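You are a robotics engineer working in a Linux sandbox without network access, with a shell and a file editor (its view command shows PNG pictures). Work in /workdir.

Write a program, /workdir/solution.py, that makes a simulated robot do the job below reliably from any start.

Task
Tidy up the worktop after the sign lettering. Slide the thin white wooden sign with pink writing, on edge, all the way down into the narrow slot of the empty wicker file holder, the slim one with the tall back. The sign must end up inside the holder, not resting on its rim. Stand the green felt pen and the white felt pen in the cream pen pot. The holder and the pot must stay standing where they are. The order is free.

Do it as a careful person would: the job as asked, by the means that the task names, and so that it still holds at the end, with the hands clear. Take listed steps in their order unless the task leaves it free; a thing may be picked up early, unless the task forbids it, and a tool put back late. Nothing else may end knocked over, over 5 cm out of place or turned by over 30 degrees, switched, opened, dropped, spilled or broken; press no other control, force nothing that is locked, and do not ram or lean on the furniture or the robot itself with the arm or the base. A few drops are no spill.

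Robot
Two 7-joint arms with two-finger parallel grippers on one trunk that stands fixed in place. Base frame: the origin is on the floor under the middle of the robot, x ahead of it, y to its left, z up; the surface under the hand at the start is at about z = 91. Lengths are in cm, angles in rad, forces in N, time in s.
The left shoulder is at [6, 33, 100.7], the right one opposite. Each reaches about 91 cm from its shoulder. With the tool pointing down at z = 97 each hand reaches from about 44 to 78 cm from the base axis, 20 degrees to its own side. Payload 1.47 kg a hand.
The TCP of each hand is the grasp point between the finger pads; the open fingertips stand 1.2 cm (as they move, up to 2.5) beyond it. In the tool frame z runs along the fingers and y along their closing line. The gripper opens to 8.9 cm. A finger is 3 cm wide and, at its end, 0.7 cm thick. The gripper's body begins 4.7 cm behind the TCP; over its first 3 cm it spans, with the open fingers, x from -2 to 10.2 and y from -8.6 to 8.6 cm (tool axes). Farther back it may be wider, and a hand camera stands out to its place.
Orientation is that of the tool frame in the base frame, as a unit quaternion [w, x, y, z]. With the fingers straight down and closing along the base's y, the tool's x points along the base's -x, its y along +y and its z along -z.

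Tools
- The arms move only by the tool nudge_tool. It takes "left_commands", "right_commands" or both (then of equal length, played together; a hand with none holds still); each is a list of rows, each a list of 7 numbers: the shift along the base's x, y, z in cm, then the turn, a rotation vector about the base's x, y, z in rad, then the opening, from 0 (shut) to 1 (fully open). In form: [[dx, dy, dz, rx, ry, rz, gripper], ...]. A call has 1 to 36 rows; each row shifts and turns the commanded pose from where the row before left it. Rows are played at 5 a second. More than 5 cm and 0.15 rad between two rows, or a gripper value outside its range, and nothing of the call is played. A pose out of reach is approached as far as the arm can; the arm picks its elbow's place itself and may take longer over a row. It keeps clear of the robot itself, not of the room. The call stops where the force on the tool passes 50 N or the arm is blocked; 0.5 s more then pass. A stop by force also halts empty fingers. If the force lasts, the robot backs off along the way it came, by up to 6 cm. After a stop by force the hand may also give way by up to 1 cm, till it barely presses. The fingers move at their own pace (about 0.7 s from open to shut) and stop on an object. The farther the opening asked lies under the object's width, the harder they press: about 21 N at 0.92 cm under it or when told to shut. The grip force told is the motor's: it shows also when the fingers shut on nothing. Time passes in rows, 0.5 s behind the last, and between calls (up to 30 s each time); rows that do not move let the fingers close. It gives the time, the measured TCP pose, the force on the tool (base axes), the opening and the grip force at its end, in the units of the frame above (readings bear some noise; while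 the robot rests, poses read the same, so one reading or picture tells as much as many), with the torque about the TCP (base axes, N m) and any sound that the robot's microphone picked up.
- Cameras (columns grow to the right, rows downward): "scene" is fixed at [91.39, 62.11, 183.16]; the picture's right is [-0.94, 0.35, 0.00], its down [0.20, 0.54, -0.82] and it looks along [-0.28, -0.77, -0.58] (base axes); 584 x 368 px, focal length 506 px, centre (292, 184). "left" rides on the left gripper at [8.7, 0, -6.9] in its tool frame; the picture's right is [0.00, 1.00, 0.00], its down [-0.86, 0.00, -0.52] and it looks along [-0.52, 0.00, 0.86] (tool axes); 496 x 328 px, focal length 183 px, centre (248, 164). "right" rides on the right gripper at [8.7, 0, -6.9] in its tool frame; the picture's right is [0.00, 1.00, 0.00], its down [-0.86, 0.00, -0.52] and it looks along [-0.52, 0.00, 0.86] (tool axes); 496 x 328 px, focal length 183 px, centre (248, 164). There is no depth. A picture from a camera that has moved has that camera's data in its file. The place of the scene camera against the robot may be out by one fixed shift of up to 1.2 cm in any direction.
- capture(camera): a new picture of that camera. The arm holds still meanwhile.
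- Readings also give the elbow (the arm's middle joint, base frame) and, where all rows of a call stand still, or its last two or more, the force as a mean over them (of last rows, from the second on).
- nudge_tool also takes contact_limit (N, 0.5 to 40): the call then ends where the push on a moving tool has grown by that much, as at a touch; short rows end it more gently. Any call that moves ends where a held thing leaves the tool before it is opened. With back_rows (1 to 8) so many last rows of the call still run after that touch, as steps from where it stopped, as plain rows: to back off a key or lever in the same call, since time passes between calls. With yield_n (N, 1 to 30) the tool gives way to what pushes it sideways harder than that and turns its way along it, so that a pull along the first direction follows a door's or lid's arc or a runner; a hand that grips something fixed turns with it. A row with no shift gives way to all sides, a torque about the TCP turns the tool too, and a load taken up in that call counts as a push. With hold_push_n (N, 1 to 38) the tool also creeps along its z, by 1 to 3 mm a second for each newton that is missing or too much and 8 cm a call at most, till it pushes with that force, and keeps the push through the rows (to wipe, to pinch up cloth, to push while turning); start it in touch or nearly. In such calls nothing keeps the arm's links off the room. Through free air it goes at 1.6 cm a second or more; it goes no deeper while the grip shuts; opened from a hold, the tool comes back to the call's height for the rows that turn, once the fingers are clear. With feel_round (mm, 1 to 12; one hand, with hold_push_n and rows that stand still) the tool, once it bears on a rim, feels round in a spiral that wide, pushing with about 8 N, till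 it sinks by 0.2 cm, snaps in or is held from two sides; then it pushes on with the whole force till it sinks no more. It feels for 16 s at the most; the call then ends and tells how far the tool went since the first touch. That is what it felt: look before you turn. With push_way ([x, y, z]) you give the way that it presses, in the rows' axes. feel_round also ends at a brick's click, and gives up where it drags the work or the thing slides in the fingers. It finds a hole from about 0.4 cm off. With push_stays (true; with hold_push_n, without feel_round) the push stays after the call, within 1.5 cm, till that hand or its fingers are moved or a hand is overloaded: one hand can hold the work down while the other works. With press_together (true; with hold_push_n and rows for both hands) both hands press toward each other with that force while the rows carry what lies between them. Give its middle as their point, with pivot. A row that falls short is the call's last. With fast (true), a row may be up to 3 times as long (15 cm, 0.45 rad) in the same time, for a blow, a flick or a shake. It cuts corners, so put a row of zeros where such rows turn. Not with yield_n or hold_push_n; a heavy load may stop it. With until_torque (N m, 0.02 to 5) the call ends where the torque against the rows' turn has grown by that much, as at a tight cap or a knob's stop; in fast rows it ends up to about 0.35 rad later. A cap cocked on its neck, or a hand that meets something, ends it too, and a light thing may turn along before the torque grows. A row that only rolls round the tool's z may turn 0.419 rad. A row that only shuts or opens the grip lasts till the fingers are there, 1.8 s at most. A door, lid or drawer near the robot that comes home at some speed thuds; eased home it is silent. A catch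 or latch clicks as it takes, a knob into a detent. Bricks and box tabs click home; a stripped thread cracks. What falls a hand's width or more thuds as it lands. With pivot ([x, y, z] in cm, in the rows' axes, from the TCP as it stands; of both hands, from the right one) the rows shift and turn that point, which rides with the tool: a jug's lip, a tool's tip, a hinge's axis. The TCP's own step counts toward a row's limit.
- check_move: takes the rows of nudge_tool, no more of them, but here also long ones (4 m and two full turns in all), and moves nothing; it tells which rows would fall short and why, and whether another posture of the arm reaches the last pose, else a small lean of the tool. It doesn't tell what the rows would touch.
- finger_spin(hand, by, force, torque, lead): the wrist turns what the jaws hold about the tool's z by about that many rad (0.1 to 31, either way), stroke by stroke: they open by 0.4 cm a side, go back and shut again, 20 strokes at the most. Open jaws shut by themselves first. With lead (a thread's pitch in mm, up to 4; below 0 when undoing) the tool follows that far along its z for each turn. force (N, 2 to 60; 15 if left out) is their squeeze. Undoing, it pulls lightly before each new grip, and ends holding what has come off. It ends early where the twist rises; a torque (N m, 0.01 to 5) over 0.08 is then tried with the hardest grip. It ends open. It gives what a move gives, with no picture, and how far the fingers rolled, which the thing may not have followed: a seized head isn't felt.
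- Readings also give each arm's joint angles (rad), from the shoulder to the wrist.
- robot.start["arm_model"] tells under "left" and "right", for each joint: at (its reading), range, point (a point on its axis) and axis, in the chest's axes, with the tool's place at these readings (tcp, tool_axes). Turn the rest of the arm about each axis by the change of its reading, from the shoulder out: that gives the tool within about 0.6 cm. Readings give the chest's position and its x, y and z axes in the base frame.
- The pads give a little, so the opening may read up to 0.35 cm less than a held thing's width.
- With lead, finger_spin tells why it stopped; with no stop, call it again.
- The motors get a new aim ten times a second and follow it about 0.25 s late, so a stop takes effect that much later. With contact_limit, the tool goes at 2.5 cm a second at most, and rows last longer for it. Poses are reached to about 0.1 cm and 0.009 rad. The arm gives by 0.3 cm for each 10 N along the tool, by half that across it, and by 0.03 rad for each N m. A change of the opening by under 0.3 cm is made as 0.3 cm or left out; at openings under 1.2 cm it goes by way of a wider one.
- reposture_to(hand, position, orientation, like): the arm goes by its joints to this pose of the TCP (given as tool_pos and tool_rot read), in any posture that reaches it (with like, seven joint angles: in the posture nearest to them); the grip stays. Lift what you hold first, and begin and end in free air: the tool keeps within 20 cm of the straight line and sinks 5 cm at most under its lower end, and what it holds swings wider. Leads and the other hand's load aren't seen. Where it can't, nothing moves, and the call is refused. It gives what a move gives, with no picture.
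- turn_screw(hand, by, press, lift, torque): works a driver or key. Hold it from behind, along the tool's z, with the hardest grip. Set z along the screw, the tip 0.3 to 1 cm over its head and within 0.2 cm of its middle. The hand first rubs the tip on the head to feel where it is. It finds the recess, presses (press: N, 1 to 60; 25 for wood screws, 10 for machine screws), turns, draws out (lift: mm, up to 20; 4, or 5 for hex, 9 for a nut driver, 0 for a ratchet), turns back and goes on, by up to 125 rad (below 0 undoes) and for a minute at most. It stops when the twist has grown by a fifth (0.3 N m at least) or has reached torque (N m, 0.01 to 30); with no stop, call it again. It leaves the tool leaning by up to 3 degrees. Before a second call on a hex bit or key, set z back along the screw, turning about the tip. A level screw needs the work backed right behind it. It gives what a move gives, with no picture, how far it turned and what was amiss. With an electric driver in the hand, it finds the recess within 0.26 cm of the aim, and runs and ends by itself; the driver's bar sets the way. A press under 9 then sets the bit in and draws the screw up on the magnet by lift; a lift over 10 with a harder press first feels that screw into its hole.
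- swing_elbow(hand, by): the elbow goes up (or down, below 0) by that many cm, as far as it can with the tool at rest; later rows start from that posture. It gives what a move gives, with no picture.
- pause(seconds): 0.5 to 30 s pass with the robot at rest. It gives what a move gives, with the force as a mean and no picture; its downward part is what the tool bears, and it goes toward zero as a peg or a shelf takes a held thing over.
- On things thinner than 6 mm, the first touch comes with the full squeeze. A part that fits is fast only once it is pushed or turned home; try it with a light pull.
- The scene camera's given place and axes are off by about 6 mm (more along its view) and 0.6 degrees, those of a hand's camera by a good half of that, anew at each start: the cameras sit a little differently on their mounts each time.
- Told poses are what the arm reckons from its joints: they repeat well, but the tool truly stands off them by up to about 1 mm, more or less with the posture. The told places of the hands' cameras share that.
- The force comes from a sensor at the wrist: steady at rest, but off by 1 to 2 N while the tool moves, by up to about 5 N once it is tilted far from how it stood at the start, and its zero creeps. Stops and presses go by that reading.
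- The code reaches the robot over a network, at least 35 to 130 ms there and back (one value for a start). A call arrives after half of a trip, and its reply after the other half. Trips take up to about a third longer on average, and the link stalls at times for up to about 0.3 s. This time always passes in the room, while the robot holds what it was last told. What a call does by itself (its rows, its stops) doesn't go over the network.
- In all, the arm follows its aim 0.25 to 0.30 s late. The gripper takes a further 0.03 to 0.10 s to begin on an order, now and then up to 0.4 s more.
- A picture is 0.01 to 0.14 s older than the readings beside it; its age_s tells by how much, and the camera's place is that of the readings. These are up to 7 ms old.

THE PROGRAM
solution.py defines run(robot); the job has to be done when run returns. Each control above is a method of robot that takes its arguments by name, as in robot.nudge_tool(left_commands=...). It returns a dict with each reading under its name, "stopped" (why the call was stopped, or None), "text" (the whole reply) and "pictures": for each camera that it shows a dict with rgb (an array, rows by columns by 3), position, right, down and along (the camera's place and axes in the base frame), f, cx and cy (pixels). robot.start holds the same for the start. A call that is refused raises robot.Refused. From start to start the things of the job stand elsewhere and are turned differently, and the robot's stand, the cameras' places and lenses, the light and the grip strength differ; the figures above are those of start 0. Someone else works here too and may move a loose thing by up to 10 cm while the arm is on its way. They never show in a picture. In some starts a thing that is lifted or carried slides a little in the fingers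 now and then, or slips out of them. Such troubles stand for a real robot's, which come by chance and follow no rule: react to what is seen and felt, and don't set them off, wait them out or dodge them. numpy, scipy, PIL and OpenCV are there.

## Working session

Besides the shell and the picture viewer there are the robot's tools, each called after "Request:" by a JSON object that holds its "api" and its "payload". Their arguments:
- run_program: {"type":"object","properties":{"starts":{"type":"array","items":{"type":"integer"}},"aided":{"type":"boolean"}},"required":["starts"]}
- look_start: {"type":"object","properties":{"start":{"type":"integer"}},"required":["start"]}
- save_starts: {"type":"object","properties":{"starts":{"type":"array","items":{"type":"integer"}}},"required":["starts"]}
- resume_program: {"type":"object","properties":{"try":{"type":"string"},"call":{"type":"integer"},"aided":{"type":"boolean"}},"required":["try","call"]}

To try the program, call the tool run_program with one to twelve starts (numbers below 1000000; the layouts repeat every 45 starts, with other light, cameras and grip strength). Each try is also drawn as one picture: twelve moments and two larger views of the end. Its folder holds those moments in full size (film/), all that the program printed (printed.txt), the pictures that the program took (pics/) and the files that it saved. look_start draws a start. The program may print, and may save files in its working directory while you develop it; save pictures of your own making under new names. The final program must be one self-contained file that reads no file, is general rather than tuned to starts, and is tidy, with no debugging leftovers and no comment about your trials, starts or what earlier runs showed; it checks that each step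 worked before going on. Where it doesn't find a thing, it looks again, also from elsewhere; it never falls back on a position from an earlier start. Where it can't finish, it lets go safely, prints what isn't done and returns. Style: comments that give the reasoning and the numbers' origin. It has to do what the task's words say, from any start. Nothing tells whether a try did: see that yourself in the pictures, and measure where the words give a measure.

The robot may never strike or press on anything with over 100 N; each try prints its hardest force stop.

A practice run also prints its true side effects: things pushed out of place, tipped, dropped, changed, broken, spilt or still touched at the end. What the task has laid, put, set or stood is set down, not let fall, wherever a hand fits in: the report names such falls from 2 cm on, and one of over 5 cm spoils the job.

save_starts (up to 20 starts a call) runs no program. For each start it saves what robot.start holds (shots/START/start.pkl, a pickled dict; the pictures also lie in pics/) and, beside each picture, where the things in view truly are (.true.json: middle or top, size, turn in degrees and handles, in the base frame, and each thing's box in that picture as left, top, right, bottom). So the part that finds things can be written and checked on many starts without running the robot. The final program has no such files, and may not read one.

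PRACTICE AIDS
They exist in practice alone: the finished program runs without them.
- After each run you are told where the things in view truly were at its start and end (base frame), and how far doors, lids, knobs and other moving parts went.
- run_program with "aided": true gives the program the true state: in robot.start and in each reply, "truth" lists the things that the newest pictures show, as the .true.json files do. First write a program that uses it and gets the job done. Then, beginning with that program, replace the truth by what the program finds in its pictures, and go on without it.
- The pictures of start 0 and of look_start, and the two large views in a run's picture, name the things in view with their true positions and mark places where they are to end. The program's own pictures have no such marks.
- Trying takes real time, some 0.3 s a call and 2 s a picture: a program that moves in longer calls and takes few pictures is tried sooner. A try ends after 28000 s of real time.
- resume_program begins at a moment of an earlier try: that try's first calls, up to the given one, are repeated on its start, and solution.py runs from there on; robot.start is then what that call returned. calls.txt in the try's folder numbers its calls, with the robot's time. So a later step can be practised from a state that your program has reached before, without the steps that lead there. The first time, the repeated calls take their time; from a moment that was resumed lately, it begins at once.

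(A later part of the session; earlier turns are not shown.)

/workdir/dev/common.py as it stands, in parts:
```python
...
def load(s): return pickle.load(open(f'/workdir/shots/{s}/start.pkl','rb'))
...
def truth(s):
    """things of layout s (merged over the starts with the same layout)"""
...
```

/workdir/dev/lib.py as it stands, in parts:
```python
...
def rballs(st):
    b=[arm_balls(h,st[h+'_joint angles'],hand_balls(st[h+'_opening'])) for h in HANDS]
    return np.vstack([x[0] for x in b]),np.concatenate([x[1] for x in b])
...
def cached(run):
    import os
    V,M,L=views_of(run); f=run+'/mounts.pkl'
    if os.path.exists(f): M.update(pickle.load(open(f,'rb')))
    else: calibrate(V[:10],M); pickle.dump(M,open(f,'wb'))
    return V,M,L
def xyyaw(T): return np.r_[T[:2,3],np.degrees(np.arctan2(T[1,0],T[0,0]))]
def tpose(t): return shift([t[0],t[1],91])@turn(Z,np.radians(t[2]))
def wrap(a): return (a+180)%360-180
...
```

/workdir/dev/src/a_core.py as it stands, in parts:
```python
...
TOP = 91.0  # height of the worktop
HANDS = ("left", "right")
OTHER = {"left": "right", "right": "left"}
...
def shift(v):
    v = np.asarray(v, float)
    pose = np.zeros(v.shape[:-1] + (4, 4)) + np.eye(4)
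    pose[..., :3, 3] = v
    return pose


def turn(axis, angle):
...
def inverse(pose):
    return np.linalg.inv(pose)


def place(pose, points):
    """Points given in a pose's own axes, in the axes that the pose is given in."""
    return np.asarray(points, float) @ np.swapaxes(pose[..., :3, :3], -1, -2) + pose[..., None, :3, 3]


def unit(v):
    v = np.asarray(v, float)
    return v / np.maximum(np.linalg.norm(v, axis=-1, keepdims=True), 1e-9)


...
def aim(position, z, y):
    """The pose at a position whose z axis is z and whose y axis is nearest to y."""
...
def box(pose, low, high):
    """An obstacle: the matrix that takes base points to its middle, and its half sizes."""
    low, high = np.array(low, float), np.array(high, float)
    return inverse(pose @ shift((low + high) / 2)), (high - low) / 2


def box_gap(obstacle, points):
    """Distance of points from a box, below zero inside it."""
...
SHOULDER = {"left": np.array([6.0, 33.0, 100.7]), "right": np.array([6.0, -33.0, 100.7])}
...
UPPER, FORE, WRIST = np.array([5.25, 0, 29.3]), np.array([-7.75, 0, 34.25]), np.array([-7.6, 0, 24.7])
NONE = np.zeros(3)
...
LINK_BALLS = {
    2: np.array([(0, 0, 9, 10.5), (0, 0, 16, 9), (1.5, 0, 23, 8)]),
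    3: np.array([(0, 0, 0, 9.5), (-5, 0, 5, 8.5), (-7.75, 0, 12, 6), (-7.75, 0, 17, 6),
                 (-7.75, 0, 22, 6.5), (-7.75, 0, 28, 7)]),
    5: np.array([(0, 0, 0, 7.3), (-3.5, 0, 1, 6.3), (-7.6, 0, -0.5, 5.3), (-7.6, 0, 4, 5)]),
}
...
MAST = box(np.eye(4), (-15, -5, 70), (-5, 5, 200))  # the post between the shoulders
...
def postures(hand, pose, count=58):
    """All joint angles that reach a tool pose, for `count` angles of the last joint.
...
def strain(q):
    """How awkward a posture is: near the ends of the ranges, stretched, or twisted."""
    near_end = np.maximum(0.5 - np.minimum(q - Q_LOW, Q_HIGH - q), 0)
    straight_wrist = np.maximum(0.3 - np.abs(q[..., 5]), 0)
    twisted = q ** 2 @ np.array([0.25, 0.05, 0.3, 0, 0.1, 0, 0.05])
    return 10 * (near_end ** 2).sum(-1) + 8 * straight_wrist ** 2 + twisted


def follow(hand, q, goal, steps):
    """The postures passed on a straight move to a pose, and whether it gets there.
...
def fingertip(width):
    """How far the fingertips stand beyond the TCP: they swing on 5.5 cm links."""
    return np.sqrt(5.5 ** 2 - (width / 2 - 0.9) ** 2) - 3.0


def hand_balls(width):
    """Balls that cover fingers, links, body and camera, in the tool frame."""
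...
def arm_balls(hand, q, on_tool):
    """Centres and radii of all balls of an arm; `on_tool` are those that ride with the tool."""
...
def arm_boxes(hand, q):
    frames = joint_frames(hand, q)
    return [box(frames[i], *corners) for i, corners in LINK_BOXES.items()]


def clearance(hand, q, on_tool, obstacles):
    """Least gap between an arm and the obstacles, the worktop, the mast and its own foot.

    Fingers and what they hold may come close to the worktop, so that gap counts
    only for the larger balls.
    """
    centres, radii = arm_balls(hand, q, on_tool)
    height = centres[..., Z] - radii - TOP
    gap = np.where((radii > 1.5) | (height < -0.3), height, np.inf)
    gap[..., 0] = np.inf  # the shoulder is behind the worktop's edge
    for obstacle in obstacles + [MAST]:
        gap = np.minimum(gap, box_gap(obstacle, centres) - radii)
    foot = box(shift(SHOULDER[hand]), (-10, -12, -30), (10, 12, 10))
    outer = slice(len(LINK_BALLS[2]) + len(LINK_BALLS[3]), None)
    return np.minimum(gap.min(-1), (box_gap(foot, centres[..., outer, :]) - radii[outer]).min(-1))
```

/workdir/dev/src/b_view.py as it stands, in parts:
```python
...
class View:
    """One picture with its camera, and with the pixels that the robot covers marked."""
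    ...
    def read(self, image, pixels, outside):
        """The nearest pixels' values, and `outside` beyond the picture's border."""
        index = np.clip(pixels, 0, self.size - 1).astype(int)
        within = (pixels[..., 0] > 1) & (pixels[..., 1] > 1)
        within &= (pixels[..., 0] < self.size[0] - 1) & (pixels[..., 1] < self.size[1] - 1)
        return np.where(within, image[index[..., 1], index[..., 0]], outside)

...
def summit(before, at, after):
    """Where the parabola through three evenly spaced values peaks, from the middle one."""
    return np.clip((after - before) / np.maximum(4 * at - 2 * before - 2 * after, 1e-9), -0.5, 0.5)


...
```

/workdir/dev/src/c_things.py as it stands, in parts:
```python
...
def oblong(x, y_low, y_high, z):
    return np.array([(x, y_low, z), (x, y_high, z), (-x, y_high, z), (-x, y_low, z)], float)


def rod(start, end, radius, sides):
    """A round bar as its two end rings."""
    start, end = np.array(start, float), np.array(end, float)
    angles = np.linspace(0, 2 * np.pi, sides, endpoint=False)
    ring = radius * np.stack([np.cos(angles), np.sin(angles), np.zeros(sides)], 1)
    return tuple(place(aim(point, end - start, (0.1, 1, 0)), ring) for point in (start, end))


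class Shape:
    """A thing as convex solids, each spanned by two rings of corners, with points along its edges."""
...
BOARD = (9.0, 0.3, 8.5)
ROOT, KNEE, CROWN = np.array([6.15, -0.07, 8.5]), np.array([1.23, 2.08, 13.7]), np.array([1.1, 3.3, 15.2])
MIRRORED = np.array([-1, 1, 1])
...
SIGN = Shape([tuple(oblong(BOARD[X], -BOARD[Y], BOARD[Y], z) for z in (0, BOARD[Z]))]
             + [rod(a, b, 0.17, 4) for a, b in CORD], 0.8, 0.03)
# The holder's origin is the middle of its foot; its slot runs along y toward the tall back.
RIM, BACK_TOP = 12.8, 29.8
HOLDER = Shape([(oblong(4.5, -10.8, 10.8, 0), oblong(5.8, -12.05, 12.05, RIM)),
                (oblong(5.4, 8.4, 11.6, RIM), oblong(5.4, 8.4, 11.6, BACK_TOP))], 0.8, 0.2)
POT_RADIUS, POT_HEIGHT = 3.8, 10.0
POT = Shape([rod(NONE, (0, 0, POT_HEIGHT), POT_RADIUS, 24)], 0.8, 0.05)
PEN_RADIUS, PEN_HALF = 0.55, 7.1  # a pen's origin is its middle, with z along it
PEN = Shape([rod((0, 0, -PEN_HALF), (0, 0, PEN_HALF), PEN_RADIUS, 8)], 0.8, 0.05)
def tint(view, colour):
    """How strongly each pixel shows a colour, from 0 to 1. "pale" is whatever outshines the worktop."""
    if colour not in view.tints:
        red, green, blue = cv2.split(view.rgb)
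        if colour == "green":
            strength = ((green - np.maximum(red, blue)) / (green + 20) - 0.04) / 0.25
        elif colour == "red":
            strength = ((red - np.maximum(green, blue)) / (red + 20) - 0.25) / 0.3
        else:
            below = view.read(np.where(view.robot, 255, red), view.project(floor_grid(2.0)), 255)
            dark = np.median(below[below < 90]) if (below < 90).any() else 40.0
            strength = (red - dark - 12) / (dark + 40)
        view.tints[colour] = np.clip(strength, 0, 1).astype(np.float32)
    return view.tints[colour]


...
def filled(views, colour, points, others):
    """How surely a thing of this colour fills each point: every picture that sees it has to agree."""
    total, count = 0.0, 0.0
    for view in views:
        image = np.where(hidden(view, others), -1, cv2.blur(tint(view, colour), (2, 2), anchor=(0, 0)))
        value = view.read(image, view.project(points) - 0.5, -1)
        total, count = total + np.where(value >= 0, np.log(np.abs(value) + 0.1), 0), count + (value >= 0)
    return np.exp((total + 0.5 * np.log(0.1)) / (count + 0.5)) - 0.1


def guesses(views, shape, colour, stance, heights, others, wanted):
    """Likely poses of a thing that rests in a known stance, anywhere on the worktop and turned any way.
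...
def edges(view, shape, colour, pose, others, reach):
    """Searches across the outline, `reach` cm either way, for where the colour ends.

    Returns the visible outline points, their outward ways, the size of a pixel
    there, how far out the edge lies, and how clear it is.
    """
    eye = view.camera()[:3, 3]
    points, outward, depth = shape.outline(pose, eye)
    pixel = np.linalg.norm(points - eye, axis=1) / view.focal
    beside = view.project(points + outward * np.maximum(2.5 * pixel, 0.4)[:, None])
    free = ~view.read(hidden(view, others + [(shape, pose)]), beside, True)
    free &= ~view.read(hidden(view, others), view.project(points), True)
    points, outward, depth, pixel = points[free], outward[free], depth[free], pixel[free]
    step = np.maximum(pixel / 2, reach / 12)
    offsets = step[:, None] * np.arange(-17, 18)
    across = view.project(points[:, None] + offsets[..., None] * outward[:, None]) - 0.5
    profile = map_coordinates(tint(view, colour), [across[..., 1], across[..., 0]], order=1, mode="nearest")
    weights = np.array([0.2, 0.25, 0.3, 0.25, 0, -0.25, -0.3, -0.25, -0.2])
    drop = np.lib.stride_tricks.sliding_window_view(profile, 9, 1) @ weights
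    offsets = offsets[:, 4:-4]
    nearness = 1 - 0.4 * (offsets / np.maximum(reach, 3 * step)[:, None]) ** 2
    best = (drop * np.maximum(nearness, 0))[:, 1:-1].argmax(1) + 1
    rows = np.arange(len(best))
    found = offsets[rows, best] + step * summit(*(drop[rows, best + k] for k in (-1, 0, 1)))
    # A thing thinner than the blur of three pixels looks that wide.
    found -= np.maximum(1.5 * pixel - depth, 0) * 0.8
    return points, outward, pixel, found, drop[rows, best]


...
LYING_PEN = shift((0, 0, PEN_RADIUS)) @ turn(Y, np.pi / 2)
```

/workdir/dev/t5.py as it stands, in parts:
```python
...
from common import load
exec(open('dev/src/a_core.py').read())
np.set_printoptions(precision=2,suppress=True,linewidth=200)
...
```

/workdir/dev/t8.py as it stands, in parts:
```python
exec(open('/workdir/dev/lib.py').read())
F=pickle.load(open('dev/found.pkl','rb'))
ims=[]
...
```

View /workdir/dev/m.png

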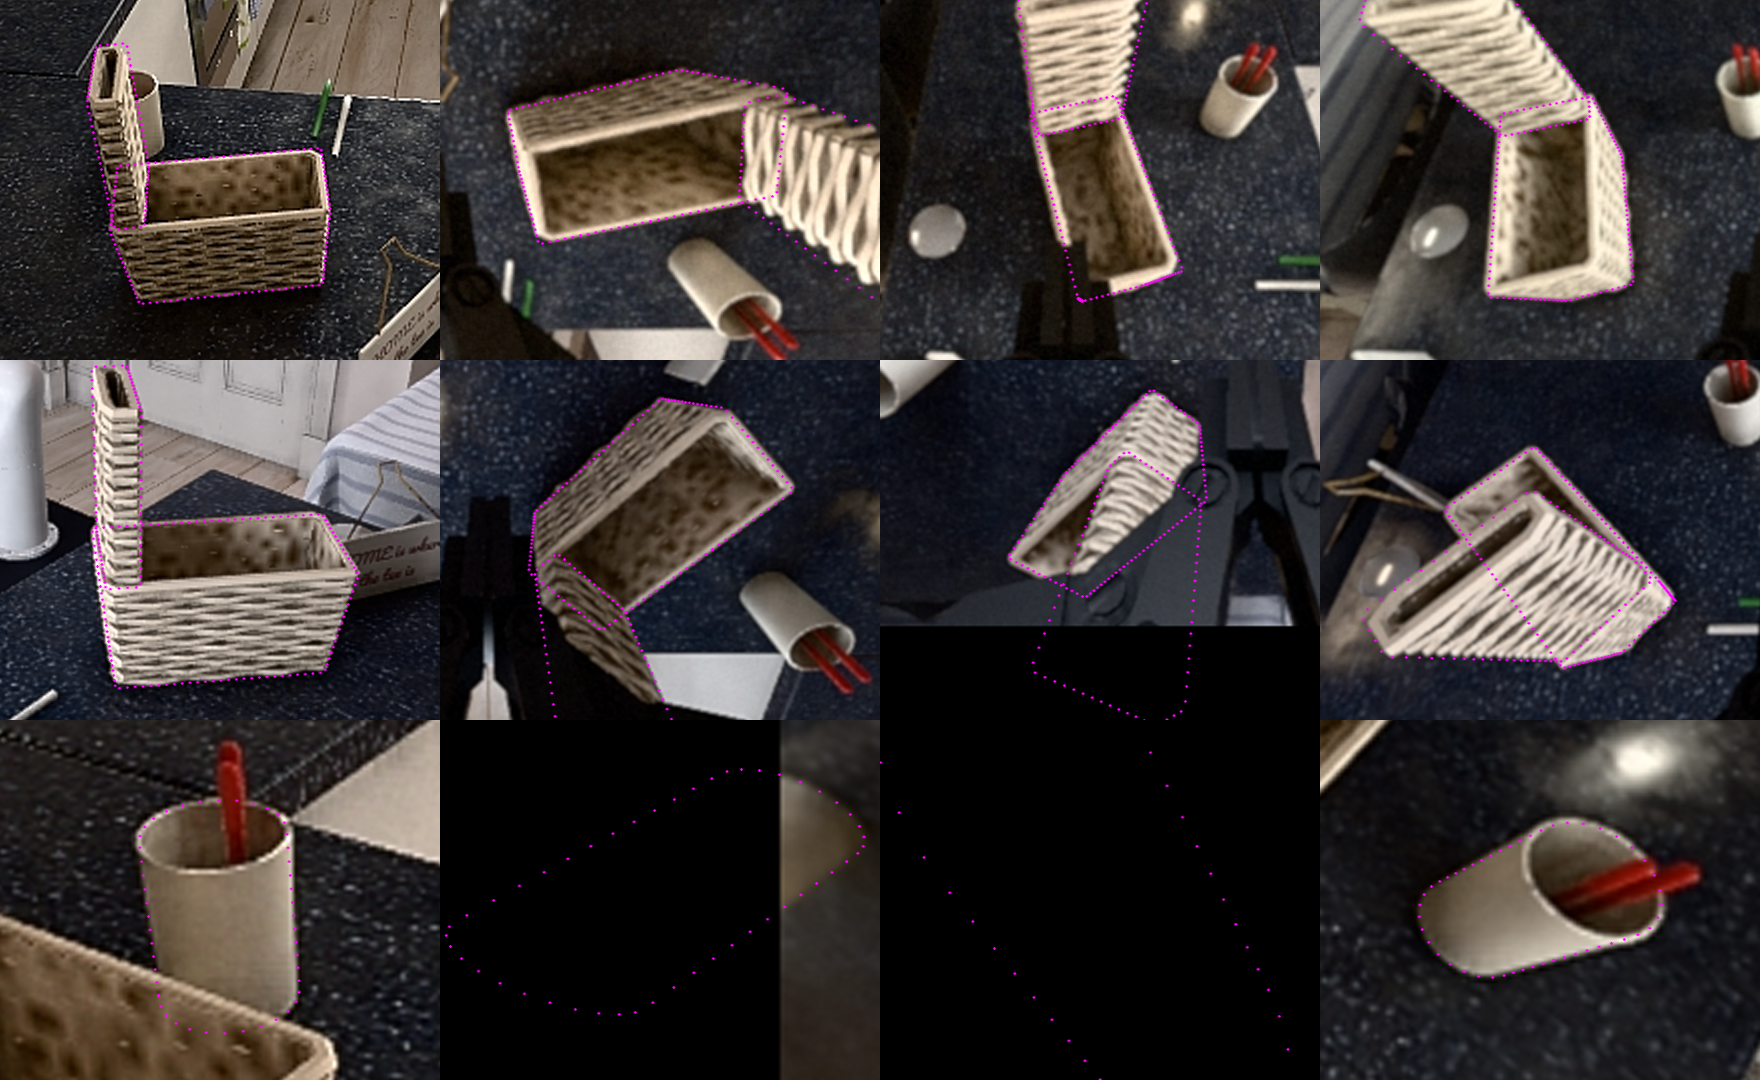

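```bash
cd /workdir; cat > dev/t9.py <<'E'
exec(open('/workdir/dev/lib.py').read())
F=pickle.load(open('dev/found.pkl','rb'))
D={r:cached(r)[0][:-1] for r in F}
def holder(p): return Shape([(oblong(p[0],-p[1],p[1],0),oblong(p[2],-p[3],p[3],p[4])),(oblong(p[5],p[6],p[7],p[4]),oblong(p[8],p[9],p[10],p[11]))],.8,.2)
def pot(p): return Shape([(rod(NONE,(0,0,10),p[0],24)[0],rod(NONE,(0,0,p[2]),p[1],24)[1])],.8,.05)
def pen(p): return Shape([rod((0,0,-p[1]),(0,0,p[1]),p[0],8)],.8,.05)
def sign(p):
    R_,K_,C_=np.array([p[3],-.07,8.5]),np.array(p[4:7]),np.array(p[7:10])
    return Shape([tuple(oblong(p[0],-p[1],p[1],z) for z in (0,p[2]))]+[rod(a,b,.17,4) for a,b in [(R_,K_),(K_,C_),(C_,C_*MIRRORED),(C_*MIRRORED,K_*MIRRORED),(K_*MIRRORED,R_*MIRRORED)]],.8,.03)
for idx,mk,p,col in ((0,holder,[4.5,10.8,5.8,12.05,12.8,5.4,8.4,11.6,5.4,8.4,11.6,29.8],'pale'),(1,pot,[3.7,3.9,10.],'pale'),(2,sign,[9,.3,8.5,6.15,1.23,2.08,13.7,1.1,3.3,15.2],'pale'),(4,pen,[.55,7.1],'pale'),(3,pen,[.55,7.1],'green')):
    p=np.array(p,float)
    for it in range(4):
        S=mk(p); dS=[(mk(p+1e-5*e).samples[0]-S.samples[0])/1e-5 for e in np.eye(len(p))]
        H=np.eye(len(p))*4; g=np.zeros(len(p)); errs=[]; res=[]
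        for r,V in D.items():
            others=[(s,F[r][i]) for i,s in enumerate((HOLDER,POT,SIGN,PEN,PEN)) if i!=idx]
            T,qq,_=fit(V,S,col,F[r][idx],others,ON_WORKTOP,(.6,.4)); F[r][idx]=T
            tr=truth(int(r.split('start')[1]))
            if idx==0 and 'holder' in tr: errs.append(np.r_[(inverse(tpose(tr['holder']))@T)[:2,3],wrap(xyyaw(T)[2]-tr['holder'][2])])
            if idx==1: errs.append(np.r_[T[:2,3]-tr['pot'][:2],(inverse(tpose(tr['pot']))@T)[:2,3]])
            for v in V:
                pts,out,pix,found,clear=edges(v,S,col,T,others,.5)
                if not len(pts): continue
                loc=place(inverse(T),pts); k=((loc[:,None]-S.samples[0])**2).sum(-1).argmin(1); ol=out@T[:3,:3]
                J=np.stack([(d[k]*ol).sum(1) for d in dS],1); w=(clear>.3)/((.35*pix)**2+S.roughness**2+found**2)
                H+=J.T*w@J; g+=J.T*w@found; res+=list(found[clear>.3])
        p+=np.linalg.solve(H,g)*1.3
    print(idx,p,'mad',np.median(np.abs(res)).round(3))
    if errs: print(np.array(errs).T)
E
python dev/t9.py
```

```text
Traceback (most recent call last):
  File "/workdir/dev/t9.py", line 13, in <module>
    S=mk(p); dS=[(mk(p+1e-5*e).samples[0]-S.samples[0])/1e-5 for e in np.eye(len(p))]
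                  ~~~~~~~~~~~~~~~~~~~~~~~^~~~~~~~~~~~~
ValueError: operands could not be broadcast together with shapes (386,3) (384,3) 
```

```bash
cd /workdir; sed -i 's/p=np.array(p,float)$/p=np.array(p,float)+.00137/' dev/t9.py; python dev/t9.py
```

```text
0 [ 4.58 10.88  5.95 12.1  13.09  5.54  8.77 11.46  5.23  8.61 11.45 30.04] mad 0.147
[[ 0.   -0.02 -0.18  0.19 -0.09]
 [-0.06  0.08  0.18 -0.25  0.01]
 [-0.46 -0.24  0.28  0.08 -0.1 ]]
1 [ 3.65  4.17 10.23] mad 0.076
[[ 0.08 -0.07 -0.04  0.02 -0.03  0.01 -0.02 -0.03  0.02 -0.15  0.02  0.08 -0.03]
 [ 0.08 -0.03 -0.09 -0.12 -0.18 -0.16 -0.31 -0.19 -0.24 -0.21 -0.17 -0.41 -0.17]
 [ 0.07  0.07 -0.05 -0.06  0.11  0.15  0.2   0.07  0.23 -0.24 -0.01 -0.42 -0.16]
 [ 0.09 -0.02 -0.08  0.1   0.14  0.04  0.24  0.18  0.06 -0.11 -0.17  0.02 -0.07]]
2 [ 9.05  0.37  8.54  6.01  1.12  2.17 13.6   1.21  3.33 15.09] mad 0.071
4 [0.61 7.12] mad 0.073
3 [0.66 6.79] mad 0.079
```

```bash
cd /workdir; python - <<'E'
s=open('dev/src/c_things.py').read()
s=s.replace('''        view.tints[colour] = np.clip(strength, 0, 1).astype(np.float32)''','''        view.tints[colour] = strength.astype(np.float32)''')
s=s.replace('''    """How strongly each pixel shows a colour, from 0 to 1. "pale" is whatever outshines the worktop."""''','''    """How strongly each pixel shows a colour: 0 is not at all, 1 surely. "pale" is whatever outshines the worktop."""''')
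s=s.replace('''cv2.blur(tint(view, colour), (2, 2), anchor=(0, 0)))''','''cv2.blur(tint(view, colour).clip(0, 1), (2, 2), anchor=(0, 0)))''')
s=s.replace('''    drop = np.lib.stride_tricks.sliding_window_view(profile, 9, 1) @ weights
''','''    drop, raw_drop = np.lib.stride_tricks.sliding_window_view(np.array([profile.clip(0, 1), profile]), 9, 2) @ weights
''')
s=s.replace('''    found = offsets[rows, best] + step * summit(*(drop[rows, best + k] for k in (-1, 0, 1)))
''','''    clear = drop[rows, best]
    # Clipping picks the right edge, but shifts bright ones outward; the unclipped fall tells where it is.
    near = np.abs(offsets - offsets[rows, best, None]) <= 1.2 * pixel[:, None]
    best = np.where(near, raw_drop, -np.inf)[:, 1:-1].argmax(1) + 1
    found = offsets[rows, best] + step * summit(*(raw_drop[rows, best + k] for k in (-1, 0, 1)))
''')
s=s.replace("    return points, outward, pixel, found, drop[rows, best]","    return points, outward, pixel, found, clear")
open('dev/src/c_things.py','w').write(s)
E
python dev/t9.py
```

```text
0 [ 4.59 10.87  5.88 12.08 13.06  5.44  8.72 11.45  5.19  8.63 11.41 30.03] mad 0.133
[[-0.01  0.01 -0.09  0.1  -0.07]
 [-0.06  0.04  0.2  -0.18  0.09]
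 [-0.28 -0.09  0.24  0.15 -0.13]]
1 [ 3.64  4.12 10.26] mad 0.061
[[ 0.07 -0.02 -0.02  0.03 -0.02  0.01 -0.   -0.03  0.04 -0.14  0.01  0.07  0.02]
 [ 0.1   0.01  0.03 -0.04 -0.12 -0.06 -0.27 -0.11 -0.1  -0.09 -0.13 -0.36 -0.08]
 [ 0.06  0.01 -0.02 -0.04  0.07  0.05  0.16  0.05  0.09 -0.16 -0.   -0.36 -0.06]
 [ 0.11 -0.02  0.03  0.03  0.09  0.03  0.22  0.11  0.06 -0.   -0.13  0.02 -0.06]]
2 [ 9.    0.32  8.5   6.03  1.12  2.17 13.6   1.2   3.33 15.09] mad 0.061
4 [0.53 7.07] mad 0.062
3 [0.72 6.89] mad 0.091
```

```bash
cd /workdir; python - <<'E'
s=open('dev/src/c_things.py').read()
s=s.replace('''RIM, BACK_TOP = 12.8, 29.8
HOLDER = Shape([(oblong(4.5, -10.8, 10.8, 0), oblong(5.8, -12.05, 12.05, RIM)),
                (oblong(5.4, 8.4, 11.6, RIM), oblong(5.4, 8.4, 11.6, BACK_TOP))], 0.8, 0.2)
POT_RADIUS, POT_HEIGHT = 3.8, 10.0
POT = Shape([rod(NONE, (0, 0, POT_HEIGHT), POT_RADIUS, 24)], 0.8, 0.05)''','''RIM, BACK_TOP, HOLDER_FLOOR = 13.0, 30.0, 0.6
HOLDER = Shape([(oblong(4.6, -10.87, 10.87, 0), oblong(5.88, -12.08, 12.08, RIM)),
                (oblong(5.45, 8.7, 11.45, RIM), oblong(5.2, 8.65, 11.4, BACK_TOP))], 0.8, 0.2)
POT_RADIUS, POT_HEIGHT, POT_FLOOR = 4.1, 10.2, 0.4
POT = Shape([(rod(NONE, (0, 0, 1), 3.65, 24)[0], rod(NONE, (0, 0, POT_HEIGHT), POT_RADIUS, 24)[1])], 0.8, 0.05)''')
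s=s.replace("np.array([6.15, -0.07, 8.5]), np.array([1.23, 2.08, 13.7]), np.array([1.1, 3.3, 15.2])","np.array([6.1, -0.07, 8.5]), np.array([1.18, 2.12, 13.65]), np.array([1.15, 3.3, 15.15])")
open('dev/src/c_things.py','w').write(s)
s=open('dev/src/a_core.py').read()
a=s.index('def clearance(')
s=s[:a]+'''def clearance(hand, q, on_tool, obstacles):
    """Least gap between an arm and the obstacles, the mast and its own foot.

    Fingers have to come very near the worktop, so there each ball only has to
    stay off by a share of its size; one that does not makes the gap negative.
    """
    centres, radii = arm_balls(hand, q, on_tool)
    height = centres[..., Z] - 1.15 * radii - TOP
    gap = np.where(height < 0, height, np.inf)
    gap[..., 0] = np.inf  # the shoulder is behind the worktop's edge
    for obstacle in obstacles + [MAST]:
        gap = np.minimum(gap, box_gap(obstacle, centres) - radii)
    foot = box(shift(SHOULDER[hand]), (-10, -12, -30), (10, 12, 10))
    outer = slice(len(LINK_BALLS[2]) + len(LINK_BALLS[3]), None)
    return np.minimum(gap.min(-1), (box_gap(foot, centres[..., outer, :]) - radii[outer]).min(-1))
'''
open('dev/src/a_core.py','w').write(s)
E
cat > dev/src/d_plan.py <<'E'


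# ---------------------------------------------------------------- grips, postures and ways

class Grip:
    """A way to hold a thing: the tool's pose in the thing's frame and the widths that go with it."""

    def __init__(self, tips, z, y, held, gaping, cost):
        self.pose = aim(tips, z, y) @ shift((0, 0, -fingertip(held)))
        self.held, self.gaping, self.cost = held, gaping, cost


def sign_grips():
    """Grips on the hanger's neck, the only part that stays above the holder's rim.

    The pads must keep off the sloping cord under the neck, which would squeeze the sign out.
    """
    up, across = unit((CROWN - KNEE) * (0, 1, 1)), np.array([1.0, 0, 0])
    normal, knee = np.cross(up, across), KNEE * (0, 1, 1)
    grips = []
    for lean, flip in itertools.product(np.radians(np.arange(-100, 101, 12.5)), (1, -1)):
        # Shut across the neck's width. The pads' edge crosses the neck 0.3 cm above the knee.
        z = np.array([0, np.sin(lean), -np.cos(lean)])
        side = np.cross(across, z)
        slant = up @ side
        if -up @ z > abs(slant):
            tips = knee + 0.3 * up + 1.06 * slant * side
        else:
            tips = knee + 0.3 * up + 1.5 * np.sign(slant) * side + 0.75 * z
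        grips.append(Grip(tips, z, flip * across, 2.7, 4.4, 0.15 * lean ** 2))
    for lean, flip in itertools.product(np.radians(np.arange(-75, 76, 15)), (1, -1)):
        # Shut flat on the neck, which lets the hand come from along the board.
        z = np.sin(lean) * across - np.cos(lean) * up
        grips.append(Grip(knee + 1.15 * up + 1.1 * z, z, flip * normal, 0.4, 2.4, G2COST))
    return grips

G2COST=1.5
def slot_poses(holder):
    """Where the sign may stand in the holder, and what each choice costs.

    The slot's floor is 19.7 by 7.2 cm and the tall back overhangs it by 1.3 cm, which
    leaves the 18 cm board little play. Standing a little askew it has more.
    """
    poses, costs = [], []
    for flip, (skew, cost) in itertools.product((1, -1), ((14, 0), (-14, 0), (19, 0.8), (-19, 0.8), (6, 1), (-6, 1))):
        poses.append(holder @ shift((0, -0.75, HOLDER_FLOOR)) @ turn(Z, np.radians(90 * flip + skew)))
        costs.append(cost)
    return np.array(poses), np.array(costs)


def thing_boxes(shape, pose):
    if shape is HOLDER:
        return [box(pose, (-5.9, -12.1, 0), (5.9, 12.1, RIM)), box(pose, (-5.7, 8.4, 0), (5.7, 11.8, BACK_TOP))]
    if shape is POT:  # four bars that make an octagon
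        return [box(pose @ turn(Z, k * np.pi / 4), (-POT_RADIUS, -1.7, 0), (POT_RADIUS, 1.7, POT_HEIGHT))
                for k in range(4)]
    if shape is SIGN:
        return [box(pose, (-BOARD[X], -BOARD[Y], 0), BOARD), box(pose, (-5, 0, BOARD[Z]), (5, 3.4, 15.3))]
    return [box(pose, (-PEN_RADIUS, -PEN_RADIUS, -PEN_HALF), (PEN_RADIUS, PEN_RADIUS, PEN_HALF))]


def visits(hand, tools, rise, back, balls, obstacles):
    """Ways for an arm to be at tool poses, each with a straight move up by `rise` and one back by `back`.

    Returns, for each good posture: the pose's index, the cost, the risen and the drawn back posture.
    """
    index, chosen = [], []
    for i, tool in enumerate(tools):
        q = postures(hand, tool)
        if len(q):
            q = q[np.argsort(strain(q))]
            q = q[clearance(hand, q, balls, obstacles) > 0.2]
        for _ in range(5):
            if len(q):
                index.append(i)
                chosen.append(q[0])
                q = q[np.abs(q - q[0]).max(1) > 0.45]
    if not index:
        return []
    index, q = np.array(index), np.array(chosen)
    up, can_rise = follow(hand, q, shift((0, 0, rise)) @ tools[index], 5)
    out, can_leave = follow(hand, q, shift((0, 0, back / 3)) @ tools[index] @ shift((0, 0, -back)), 3)
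    paths = np.concatenate([up, out], 1)
    gap = clearance(hand, paths, balls, obstacles).min(1)
    end_gap = clearance(hand, paths[:, [up.shape[1] - 1, -1]], balls, obstacles).min(1)
    cost = strain(paths).max(1) + 0.7 * np.maximum(2 - gap, 0) ** 2
    good = can_rise & can_leave & (gap > 0.2) & (end_gap > 1)
    return list(zip(index[good], cost[good], up[good, -1], out[good, -1]))
E
cat > dev/layouts.py <<'E'
EXTRA={4:(81.15,-2.13,65.4),11:(90.2,17.05,54.4),21:(78.07,1.27,-98.3),25:(73.1,-39.6,-137.2),26:(88.4,15.55,-82.3),27:(84.2,20.8,-58.5),40:(84.9,2.0,112.1),7:(91.2,29.9,158.)}
def layout(s):
    t=dict(truth(s)); t.setdefault('holder',EXTRA.get(s))
    w=dict(holder=tpose(t['holder']),pot=tpose(t['pot']),sign=tpose(t['sign'])@shift([0,-1.675,0]))
    for k in(1,-1): w['red%d'%k]=w['pot']@shift([-1.2,1.15*k,7.5])
    a,b=sorted(t['lying'],key=lambda p:p[1])
    w['green']=tpose((a[0],a[1],a[2]+90))@LYING_PEN; w['white']=tpose((b[0],b[1],b[2]+90))@LYING_PEN
    return w
def pose(p,yaw,pitch): return shift(p)@turn(Z,np.radians(yaw))@turn(Y,np.radians(180-pitch))@turn(Z,np.pi)
_Q=postures('left',pose((38,44,135),-40,70)); PARK=_Q[strain(_Q).argmin()]
E
cat > dev/t10.py <<'E'
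exec(open('/workdir/dev/lib.py').read()); exec(open('/workdir/dev/layouts.py').read())
G=sign_grips(); GP=np.array([g.pose for g in G]); print(PARK)
def gname(i): return ('G1 %d'%(-100+12.5*(i//2)) if i<34 else 'G2 %d'%(-75+15*((i-34)//2)))+'+-'[i%2]
for s in map(int,sys.argv[1:]) if len(sys.argv)>1 else range(45):
    w=layout(s); t=time.time(); slots,sc=slot_poses(w['holder']); res=[]; placeonly=[]
    for h in HANDS:
        obs=thing_boxes(HOLDER,w['holder'])+thing_boxes(POT,w['pot'])+thing_boxes(PEN,w['red1'])+thing_boxes(PEN,w['red-1'])+arm_boxes(OTHER[h],PARK)
        for lo,hi in((0,34),(34,56)):
            B=hand_balls(G[lo].gaping)
            pick=visits(h,w['sign']@GP[lo:hi],15,7,B,obs+thing_boxes(SIGN,w['sign'])[:1])
            put=visits(h,(slots[:,None]@GP[None,lo:hi]).reshape(-1,4,4),14,6,B,obs)
            for j,c2,u2,_ in put:
                k,g=divmod(j,hi-lo); placeonly.append((c2+sc[k]+G[lo+g].cost,h,gname(lo+g),k))
                for i,c1,u1,_ in pick:
                    if i==g: res.append((c1+c2+sc[k]+G[lo+g].cost+.15*abs(u1-u2).sum(),h,gname(lo+g),k,u2))
    f=lambda L:(lambda r:f"{r[0]:.1f} {r[1]} {r[2]} slot{r[3]}")(min(L,key=lambda r:r[0])) if L else 'NONE'
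    print(s,xyyaw(w['holder']).round(),'| G1:',f([r for r in res if r[2][1]=='1']),'| G2:',f([r for r in res if r[2][1]=='2']),'| place G1:',f([r for r in placeonly if r[2][1]=='1']),'G2:',f([r for r in placeonly if r[2][1]=='2']),round(time.time()-t),flush=True)
E
export OMP_NUM_THREADS=1; (python dev/t10.py $(seq 0 22) > /tmp/a.txt &  python dev/t10.py $(seq 23 44) > /tmp/b.txt; wait); cat /tmp/a.txt /tmp/b.txt
```

```text
[ 0.11 -0.8  -0.59  1.97  0.68  1.29 -1.15]
0 [ 86. -37. 129.] | G1: 4.9 right G1 -75- slot10 | G2: NONE | place G1: 2.3 right G1 -87- slot10 G2: NONE 1
1 [80.  9. -5.] | G1: 3.4 left G1 -62- slot0 | G2: NONE | place G1: 0.8 left G1 62+ slot6 G2: NONE 1
2 [ 54.  27. -78.] | G1: NONE | G2: NONE | place G1: 0.2 left G1 0- slot0 G2: NONE 2
3 [48. 14. -2.] | G1: 3.4 right G1 -50- slot0 | G2: NONE | place G1: 0.2 left G1 0- slot0 G2: NONE 2
4 [81. -2. 65.] | G1: NONE | G2: NONE | place G1: 4.1 right G1 75+ slot11 G2: NONE 1
5 [ 76.  21. -36.] | G1: 2.6 left G1 37+ slot6 | G2: NONE | place G1: 0.5 left G1 50+ slot6 G2: NONE 1
6 [ 53.  13. -42.] | G1: NONE | G2: NONE | place G1: 0.4 left G1 -12- slot0 G2: NONE 2
7 [ 91.  30. 158.] | G1: 5.6 left G1 -62+ slot10 | G2: NONE | place G1: 1.2 left G1 -87+ slot7 G2: NONE 1
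8 [  72.   19. -155.] | G1: 2.8 left G1 -25+ slot7 | G2: NONE | place G1: 0.6 left G1 37+ slot1 G2: NONE 1
9 [47. 14. 16.] | G1: 1.7 left G1 -25- slot0 | G2: NONE | place G1: 0.3 left G1 0- slot0 G2: NONE 2
10 [ 60.  11. 137.] | G1: 2.0 left G1 -37+ slot7 | G2: NONE | place G1: 0.5 left G1 -12- slot7 G2: NONE 1
11 [90. 17. 54.] | G1: NONE | G2: NONE | place G1: NONE G2: NONE 0
12 [ 63.   7. -68.] | G1: 2.2 left G1 25+ slot6 | G2: NONE | place G1: 0.6 left G1 37+ slot6 G2: NONE 2
13 [ 78.  16. 136.] | G1: 2.8 left G1 62+ slot1 | G2: NONE | place G1: 0.9 left G1 62+ slot1 G2: NONE 1
14 [ 88.  14. 176.] | G1: 5.2 left G1 75+ slot1 | G2: NONE | place G1: 0.7 left G1 -87- slot7 G2: NONE 1
[ 0.11 -0.8  -0.59  1.97  0.68  1.29 -1.15]
23 [ 86.   7. 146.] | G1: 3.3 left G1 -87+ slot7 | G2: NONE | place G1: 1.1 left G1 -87+ slot7 G2: NONE 1
24 [  82.   18. -155.] | G1: 2.7 left G1 62- slot1 | G2: NONE | place G1: 0.7 left G1 62+ slot1 G2: NONE 1
25 [  73.  -40. -137.] | G1: 1.5 right G1 37+ slot1 | G2: NONE | place G1: 0.7 right G1 50+ slot1 G2: NONE 1
26 [ 88.  16. -82.] | G1: NONE | G2: NONE | place G1: NONE G2: NONE 0
27 [ 84.  21. -58.] | G1: 3.3 left G1 -62- slot0 | G2: NONE | place G1: 1.1 left G1 -87+ slot0 G2: NONE 1
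28 [59.  9. 35.] | G1: 1.8 left G1 25+ slot7 | G2: NONE | place G1: 0.6 right G1 50+ slot6 G2: NONE 2
29 [51. 17. 58.] | G1: 2.0 left G1 50+ slot6 | G2: NONE | place G1: 0.4 left G1 0+ slot0 G2: NONE 2
30 [72. 13. 48.] | G1: 3.7 right G1 62+ slot10 | G2: NONE | place G1: 1.6 right G1 -62- slot0 G2: NONE 1
31 [61. 12. 32.] | G1: 3.1 left G1 25+ slot7 | G2: NONE | place G1: 0.6 right G1 50+ slot6 G2: NONE 2
32 [ 61.  13. 132.] | G1: 1.4 left G1 37+ slot1 | G2: NONE | place G1: 0.7 left G1 25+ slot0 G2: NONE 2
33 [ 34.   9. -57.] | G1: 1.9 left G1 25+ slot7 | G2: NONE | place G1: 0.2 left G1 0- slot0 G2: NONE 3
34 [ 86.  -7. -51.] | G1: NONE | G2: NONE | place G1: 1.1 left G1 -87- slot0 G2: NONE 0
35 [  49.    7. -138.] | G1: 1.4 left G1 37+ slot1 | G2: NONE | place G1: 0.4 left G1 0+ slot7 G2: NONE 2
36 [ 81.  11. 164.] | G1: 2.2 left G1 -50- slot7 | G2: NONE | place G1: 0.8 left G1 62+ slot1 G2: NONE 1
37 [ 67.  13. -76.] | G1: 2.3 left G1 37+ slot6 | G2: NONE | place G1: 0.7 left G1 37+ slot6 G2: NONE 1
38 [52.  8. 67.] | G1: 1.3 left G1 25+ slot7 | G2: NONE | place G1: 0.7 right G1 37+ slot6 G2: NONE 2
39 [ 59.   2. 112.] | G1: 1.7 left G1 -37- slot7 | G2: NONE | place G1: 0.7 left G1 37+ slot1 G2: NONE 2
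40 [ 85.   2. 112.] | G1: NONE | G2: NONE | place G1: 2.9 left G1 -87- slot10 G2: NONE 0
41 [ 72.   4. 120.] | G1: 2.5 left G1 62+ slot1 | G2: NONE | place G1: 0.8 left G1 62+ slot1 G2: NONE 1
42 [ 54.   3. -88.] | G1: 2.3 left G1 -62+ slot0 | G2: NONE | place G1: 0.5 left G1 -12- slot0 G2: NONE 2
43 [ 72. -27.   3.] | G1: 1.6 right G1 37+ slot6 | G2: NONE | place G1: 0.6 right G1 37+ slot6 G2: NONE 1
44 [  82.   17. -171.] | G1: 2.3 left G1 -50- slot7 | G2: NONE | place G1: 0.7 left G1 -87- slot7 G2: NONE 1Traceback (most recent call last):
  File "/workdir/dev/t10.py", line 5, in <module>
    w=layout(s); t=time.time(); slots,sc=slot_poses(w['holder']); res=[]; placeonly=[]
  File "<string>", line 4, in layout
KeyError: 'pot'
```

```bash
cd /workdir; python - <<'E'
s=open('dev/src/d_plan.py').read()
s=s.replace('''        return [box(pose, (-5.9, -12.1, 0), (5.9, 12.1, RIM)), box(pose, (-5.7, 8.4, 0), (5.7, 11.8, BACK_TOP))]
''','''        return [box(pose, (-5.9, -12.1, 0), (-4.7, 12.1, RIM)), box(pose, (4.7, -12.1, 0), (5.9, 12.1, RIM)),
                box(pose, (-5.9, -12.1, 0), (5.9, -10.9, RIM)), box(pose, (-5.7, 8.4, 0), (5.7, 11.8, BACK_TOP))]
''')
open('dev/src/d_plan.py','w').write(s)
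E
cat > dev/t11.py <<'E'
exec(open('/workdir/dev/lib.py').read())
for s in range(45):
    t=truth(s)
    if 'pot' not in t or 'sign' not in t or len(t['lying'])!=2:
        d=load(s); M={c:np.zeros(6) for c in('scene','left','right')}; V=[View(c,p,M,rballs(d)) for c,p in d['pictures'].items()]
        o=[(HOLDER,tpose(t['holder']))]
        F=[fit(V,POT,'pale',g,o,ON_WORKTOP) for g in guesses(V,POT,'pale',np.eye(4),(2,8),o,4)]
        print(s,t,[(f[0][:2,3],round(f[1],2)) for f in F])
E
python dev/t11.py
```

```text
15 {'lying': [(50.5, -26.0, 0.0), (47.0, -22.1, 0.0)], 'red': [], 'sign': (64.2, 24.4, -176.0), 'holder': (54.0, 1.0, 167.0)} [(array([74.89, -2.52]), np.float64(0.79)), (array([ 28.52, -36.81]), np.float64(0.2)), (array([25.43,  9.31]), np.float64(0.35)), (array([ 23.47, -36.07]), np.float64(0.28))]
19 {'lying': [(55.5, -11.0, 0.0), (52.0, -7.1, 0.0)], 'red': [], 'sign': (49.9, 39.3, -127.0), 'holder': (42.9, 15.8, -101.0)} [(array([ 21.46, -34.43]), np.float64(0.3)), (array([59.51, 45.59]), np.float64(0.43)), (array([87.1 , -1.25]), np.float64(0.82)), (array([20.73, 18.99]), np.float64(0.26))]
```

```bash
cd /workdir; sed -i "s/    t=dict(truth(s)); t.setdefault('holder',EXTRA.get(s))/    t=dict(truth(s)); t.setdefault('holder',EXTRA.get(s)); t.setdefault('pot',{15:(74.9,-2.5,0),19:(87.1,-1.25,0)}.get(s))/" dev/layouts.py; export OMP_NUM_THREADS=1; (python dev/t10.py 2 4 6 11 26 34 40 0 7 14 > /tmp/a.txt &  python dev/t10.py $(seq 15 22) > /tmp/b.txt; wait); cat /tmp/a.txt /tmp/b.txt; python - <<'E'
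exec(open('/workdir/dev/lib.py').read())
for s in (2,4,6,11,26,34,40): print(s,truth(s)['sign'])
E
```

```text
[ 0.11 -0.8  -0.59  1.97  0.68  1.29 -1.15]
2 [ 54.  27. -78.] | G1: NONE | G2: NONE | place G1: 0.2 left G1 0- slot0 G2: 3.5 left G2 0- slot0 2
4 [81. -2. 65.] | G1: NONE | G2: NONE | place G1: 4.1 right G1 75+ slot11 G2: NONE 1
6 [ 53.  13. -42.] | G1: NONE | G2: NONE | place G1: 0.2 left G1 37+ slot6 G2: 3.6 right G2 -30+ slot7 2
11 [90. 17. 54.] | G1: NONE | G2: NONE | place G1: NONE G2: NONE 0
26 [ 88.  16. -82.] | G1: NONE | G2: 5.3 left G2 45+ slot0 | place G1: NONE G2: 3.9 left G2 45- slot0 0
34 [ 86.  -7. -51.] | G1: NONE | G2: NONE | place G1: 1.1 left G1 -87- slot0 G2: 3.9 right G2 45- slot0 0
40 [ 85.   2. 112.] | G1: NONE | G2: NONE | place G1: 2.9 left G1 -87- slot10 G2: NONE 0
0 [ 86. -37. 129.] | G1: 4.4 right G1 -75- slot10 | G2: NONE | place G1: 2.3 right G1 -87- slot10 G2: NONE 1
7 [ 91.  30. 158.] | G1: 4.9 left G1 -62+ slot10 | G2: NONE | place G1: 1.2 left G1 -87+ slot7 G2: NONE 1
14 [ 88.  14. 176.] | G1: 5.2 left G1 75+ slot1 | G2: NONE | place G1: 0.7 left G1 -87- slot7 G2: NONE 1
[ 0.11 -0.8  -0.59  1.97  0.68  1.29 -1.15]
15 [ 54.   1. 167.] | G1: 1.8 left G1 50+ slot1 | G2: 5.1 left G2 -30+ slot7 | place G1: 0.2 left G1 25+ slot1 G2: 3.5 left G2 -15- slot7 2
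16 [48.  9. 90.] | G1: 0.7 left G1 0- slot7 | G2: 3.6 left G2 0- slot6 | place G1: 0.3 left G1 0- slot7 G2: 3.5 left G2 0- slot6 3
17 [ 54.  18. -12.] | G1: 1.5 left G1 -12- slot0 | G2: 4.8 left G2 15- slot0 | place G1: 0.2 left G1 37+ slot6 G2: 3.5 left G2 15+ slot0 2
18 [ 59.  16. -75.] | G1: 1.4 left G1 -12- slot0 | G2: 5.0 right G2 45- slot0 | place G1: 0.2 left G1 25+ slot6 G2: 3.4 left G2 15- slot0 2
19 [  43.   16. -101.] | G1: 0.5 left G1 25+ slot6 | G2: 5.3 left G2 -15+ slot7 | place G1: 0.2 left G1 0- slot0 G2: 3.5 left G2 0- slot0 3
20 [ 68.   5. 120.] | G1: 1.9 left G1 -62+ slot7 | G2: 4.2 left G2 15- slot7 | place G1: 0.4 left G1 50+ slot1 G2: 3.5 left G2 0- slot6 1
21 [ 78.   1. -98.] | G1: 4.4 right G1 75+ slot1 | G2: 5.7 left G2 45- slot0 | place G1: 1.1 right G1 -87+ slot7 G2: 3.6 right G2 -30+ slot7 1
22 [65. 12. 99.] | G1: 3.1 left G1 -37- slot10 | G2: 4.4 left G2 0- slot6 | place G1: 0.8 left G1 62+ slot1 G2: 3.5 left G2 0- slot6 1
2 (79.1, 29.5, 123.0)
4 (52.8, 22.4, 139.0)
6 (77.6, 24.0, 125.0)
11 (66.1, 24.0, -147.0)
26 (67.9, 23.8, 100.0)
34 (80.4, 28.6, -93.0)
40 (69.5, 26.2, -162.0)
```

```bash
cd /workdir; cat > dev/t12.py <<'E'
exec(open('/workdir/dev/lib.py').read()); exec(open('/workdir/dev/layouts.py').read())
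G=sign_grips(); GP=np.array([g.pose for g in G])
def gname(i): return ('G1 %d'%(-100+12.5*(i//2)) if i<34 else 'G2 %d'%(-75+15*((i-34)//2)))+'+-'[i%2]
q7=np.linspace(-2.85,2.85,115)
for s in (11,26,4,40):
  w=layout(s); h='left' if s!=4 else 'right'
  obs=thing_boxes(HOLDER,w['holder'])
  for skew in (14,19,23,30):
    best=[]
    for flip in(1,-1):
      for sg in(1,-1):
        S=w['holder']@shift((0,-.75,.6))@turn(Z,np.radians(90*flip+sg*skew))
        for i,g in enumerate(G):
            B=hand_balls(g.gaping); T=S@g.pose; gap=min((box_gap(o,place(T,B[:,:3]))-B[:,3]).min() for o in obs)
            if gap<.2: continue
            d=[np.linalg.norm((shift([0,0,z])@T@turn(Z,np.pi-q7)@shift(-WRIST))[:,:3,3]-SHOULDER[h],axis=1).min() for z in(0,13.2)]
            best.append((round(d[1],1),round(d[0],1),gname(i),flip,sg,round(gap,1)))
    print(s,skew,[tuple(map(str,b)) for b in sorted(best)[:4]])
E
python dev/t12.py
```

```text
11 14 [('66.6', '65.0', 'G1 -100+', '1', '-1', '0.4'), ('66.6', '65.0', 'G1 -100-', '1', '-1', '0.4'), ('67.8', '65.3', 'G1 -87+', '1', '-1', '0.3'), ('67.8', '65.3', 'G1 -87-', '1', '-1', '0.3')]
11 19 [('70.1', '66.9', 'G1 75+', '-1', '-1', '0.3'), ('72.9', '68.9', 'G1 62+', '-1', '-1', '1.2'), ('72.9', '68.9', 'G1 62-', '-1', '-1', '0.7'), ('76.3', '71.7', 'G1 50+', '-1', '-1', '1.1')]
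11 23 [('71.9', '68.0', 'G1 62+', '-1', '-1', '0.6'), ('71.9', '68.0', 'G1 62-', '-1', '-1', '0.5'), ('75.5', '70.9', 'G1 50+', '-1', '-1', '0.7'), ('75.5', '70.9', 'G1 50-', '-1', '-1', '0.7')]
11 30 [('71.2', '66.9', 'G2 -45+', '1', '1', '0.2'), ('71.4', '67.1', 'G2 -45-', '1', '1', '0.2'), ('77.6', '72.9', 'G2 -30+', '1', '1', '0.2'), ('77.9', '73.1', 'G2 -30-', '1', '1', '0.2')]
26 14 [('62.2', '57.7', 'G2 45+', '1', '1', '0.3'), ('62.2', '57.7', 'G2 45-', '1', '1', '0.3'), ('65.9', '64.3', 'G1 -100+', '1', '1', '0.4'), ('65.9', '64.3', 'G1 -100-', '1', '1', '0.4')]
26 19 [('62.1', '57.6', 'G2 45+', '1', '1', '0.2'), ('62.1', '57.6', 'G2 45-', '1', '1', '0.4'), ('65.1', '62.5', 'G1 -87+', '1', '1', '1.3'), ('65.1', '62.5', 'G1 -87-', '1', '1', '1.3')]
26 23 [('62.1', '57.7', 'G2 45-', '1', '1', '0.5'), ('63.6', '61.0', 'G1 -87+', '1', '1', '1.1'), ('63.6', '61.0', 'G1 -87-', '1', '1', '1.1'), ('65.0', '61.6', 'G1 -75+', '1', '1', '1.0')]
26 30 [('61.1', '58.5', 'G1 -87+', '1', '1', '0.7'), ('61.1', '58.5', 'G1 -87-', '1', '1', '0.7'), ('62.5', '58.0', 'G2 45-', '1', '1', '0.5'), ('62.5', '59.1', 'G1 -75+', '1', '1', '1.0')]
4 14 [('55.6', '53.6', 'G1 -100+', '1', '-1', '0.4'), ('55.6', '53.6', 'G1 -100-', '1', '-1', '0.4'), ('56.7', '54.0', 'G1 -87+', '1', '-1', '0.3'), ('56.7', '54.0', 'G1 -87-', '1', '-1', '0.3')]
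4 19 [('61.4', '58.2', 'G1 75+', '-1', '-1', '0.3'), ('64.5', '60.4', 'G1 62+', '-1', '-1', '1.2'), ('64.5', '60.4', 'G1 62-', '-1', '-1', '0.7'), ('68.4', '65.9', 'G1 -87+', '1', '1', '1.3')]
4 23 [('64.0', '59.9', 'G1 62+', '-1', '-1', '0.6'), ('64.0', '59.9', 'G1 62-', '-1', '-1', '0.5'), ('68.1', '63.3', 'G1 50+', '-1', '-1', '0.7'), ('68.1', '63.3', 'G1 50-', '-1', '-1', '0.7')]
4 30 [('62.2', '57.6', 'G2 -45+', '1', '1', '0.2'), ('62.2', '57.6', 'G2 -45-', '1', '1', '0.2'), ('67.6', '62.4', 'G2 -30+', '1', '1', '0.2'), ('67.6', '62.4', 'G2 -30-', '1', '1', '0.2')]
40 14 [('59.7', '57.9', 'G1 -100+', '-1', '1', '0.4'), ('59.7', '57.9', 'G1 -100-', '-1', '1', '0.4'), ('60.8', '58.2', 'G1 -87+', '-1', '1', '0.3'), ('60.8', '58.2', 'G1 -87-', '-1', '1', '0.3')]
40 19 [('65.2', '62.1', 'G1 75+', '1', '1', '0.3'), ('68.2', '64.3', 'G1 62+', '1', '1', '1.2'), ('68.2', '64.3', 'G1 62-', '1', '1', '0.7'), ('72.1', '67.5', 'G1 50+', '1', '1', '1.1')]
40 23 [('67.6', '63.7', 'G1 62+', '1', '1', '0.6'), ('67.6', '63.7', 'G1 62-', '1', '1', '0.5'), ('71.7', '67.0', 'G1 50+', '1', '1', '0.7'), ('71.7', '67.0', 'G1 50-', '1', '1', '0.7')]
40 30 [('66.0', '61.6', 'G2 45+', '-1', '-1', '0.2'), ('66.0', '61.6', 'G2 45-', '-1', '-1', '0.2'), ('71.5', '66.6', 'G2 30+', '-1', '-1', '0.2'), ('71.5', '66.6', 'G2 30-', '-1', '-1', '0.2')]
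```

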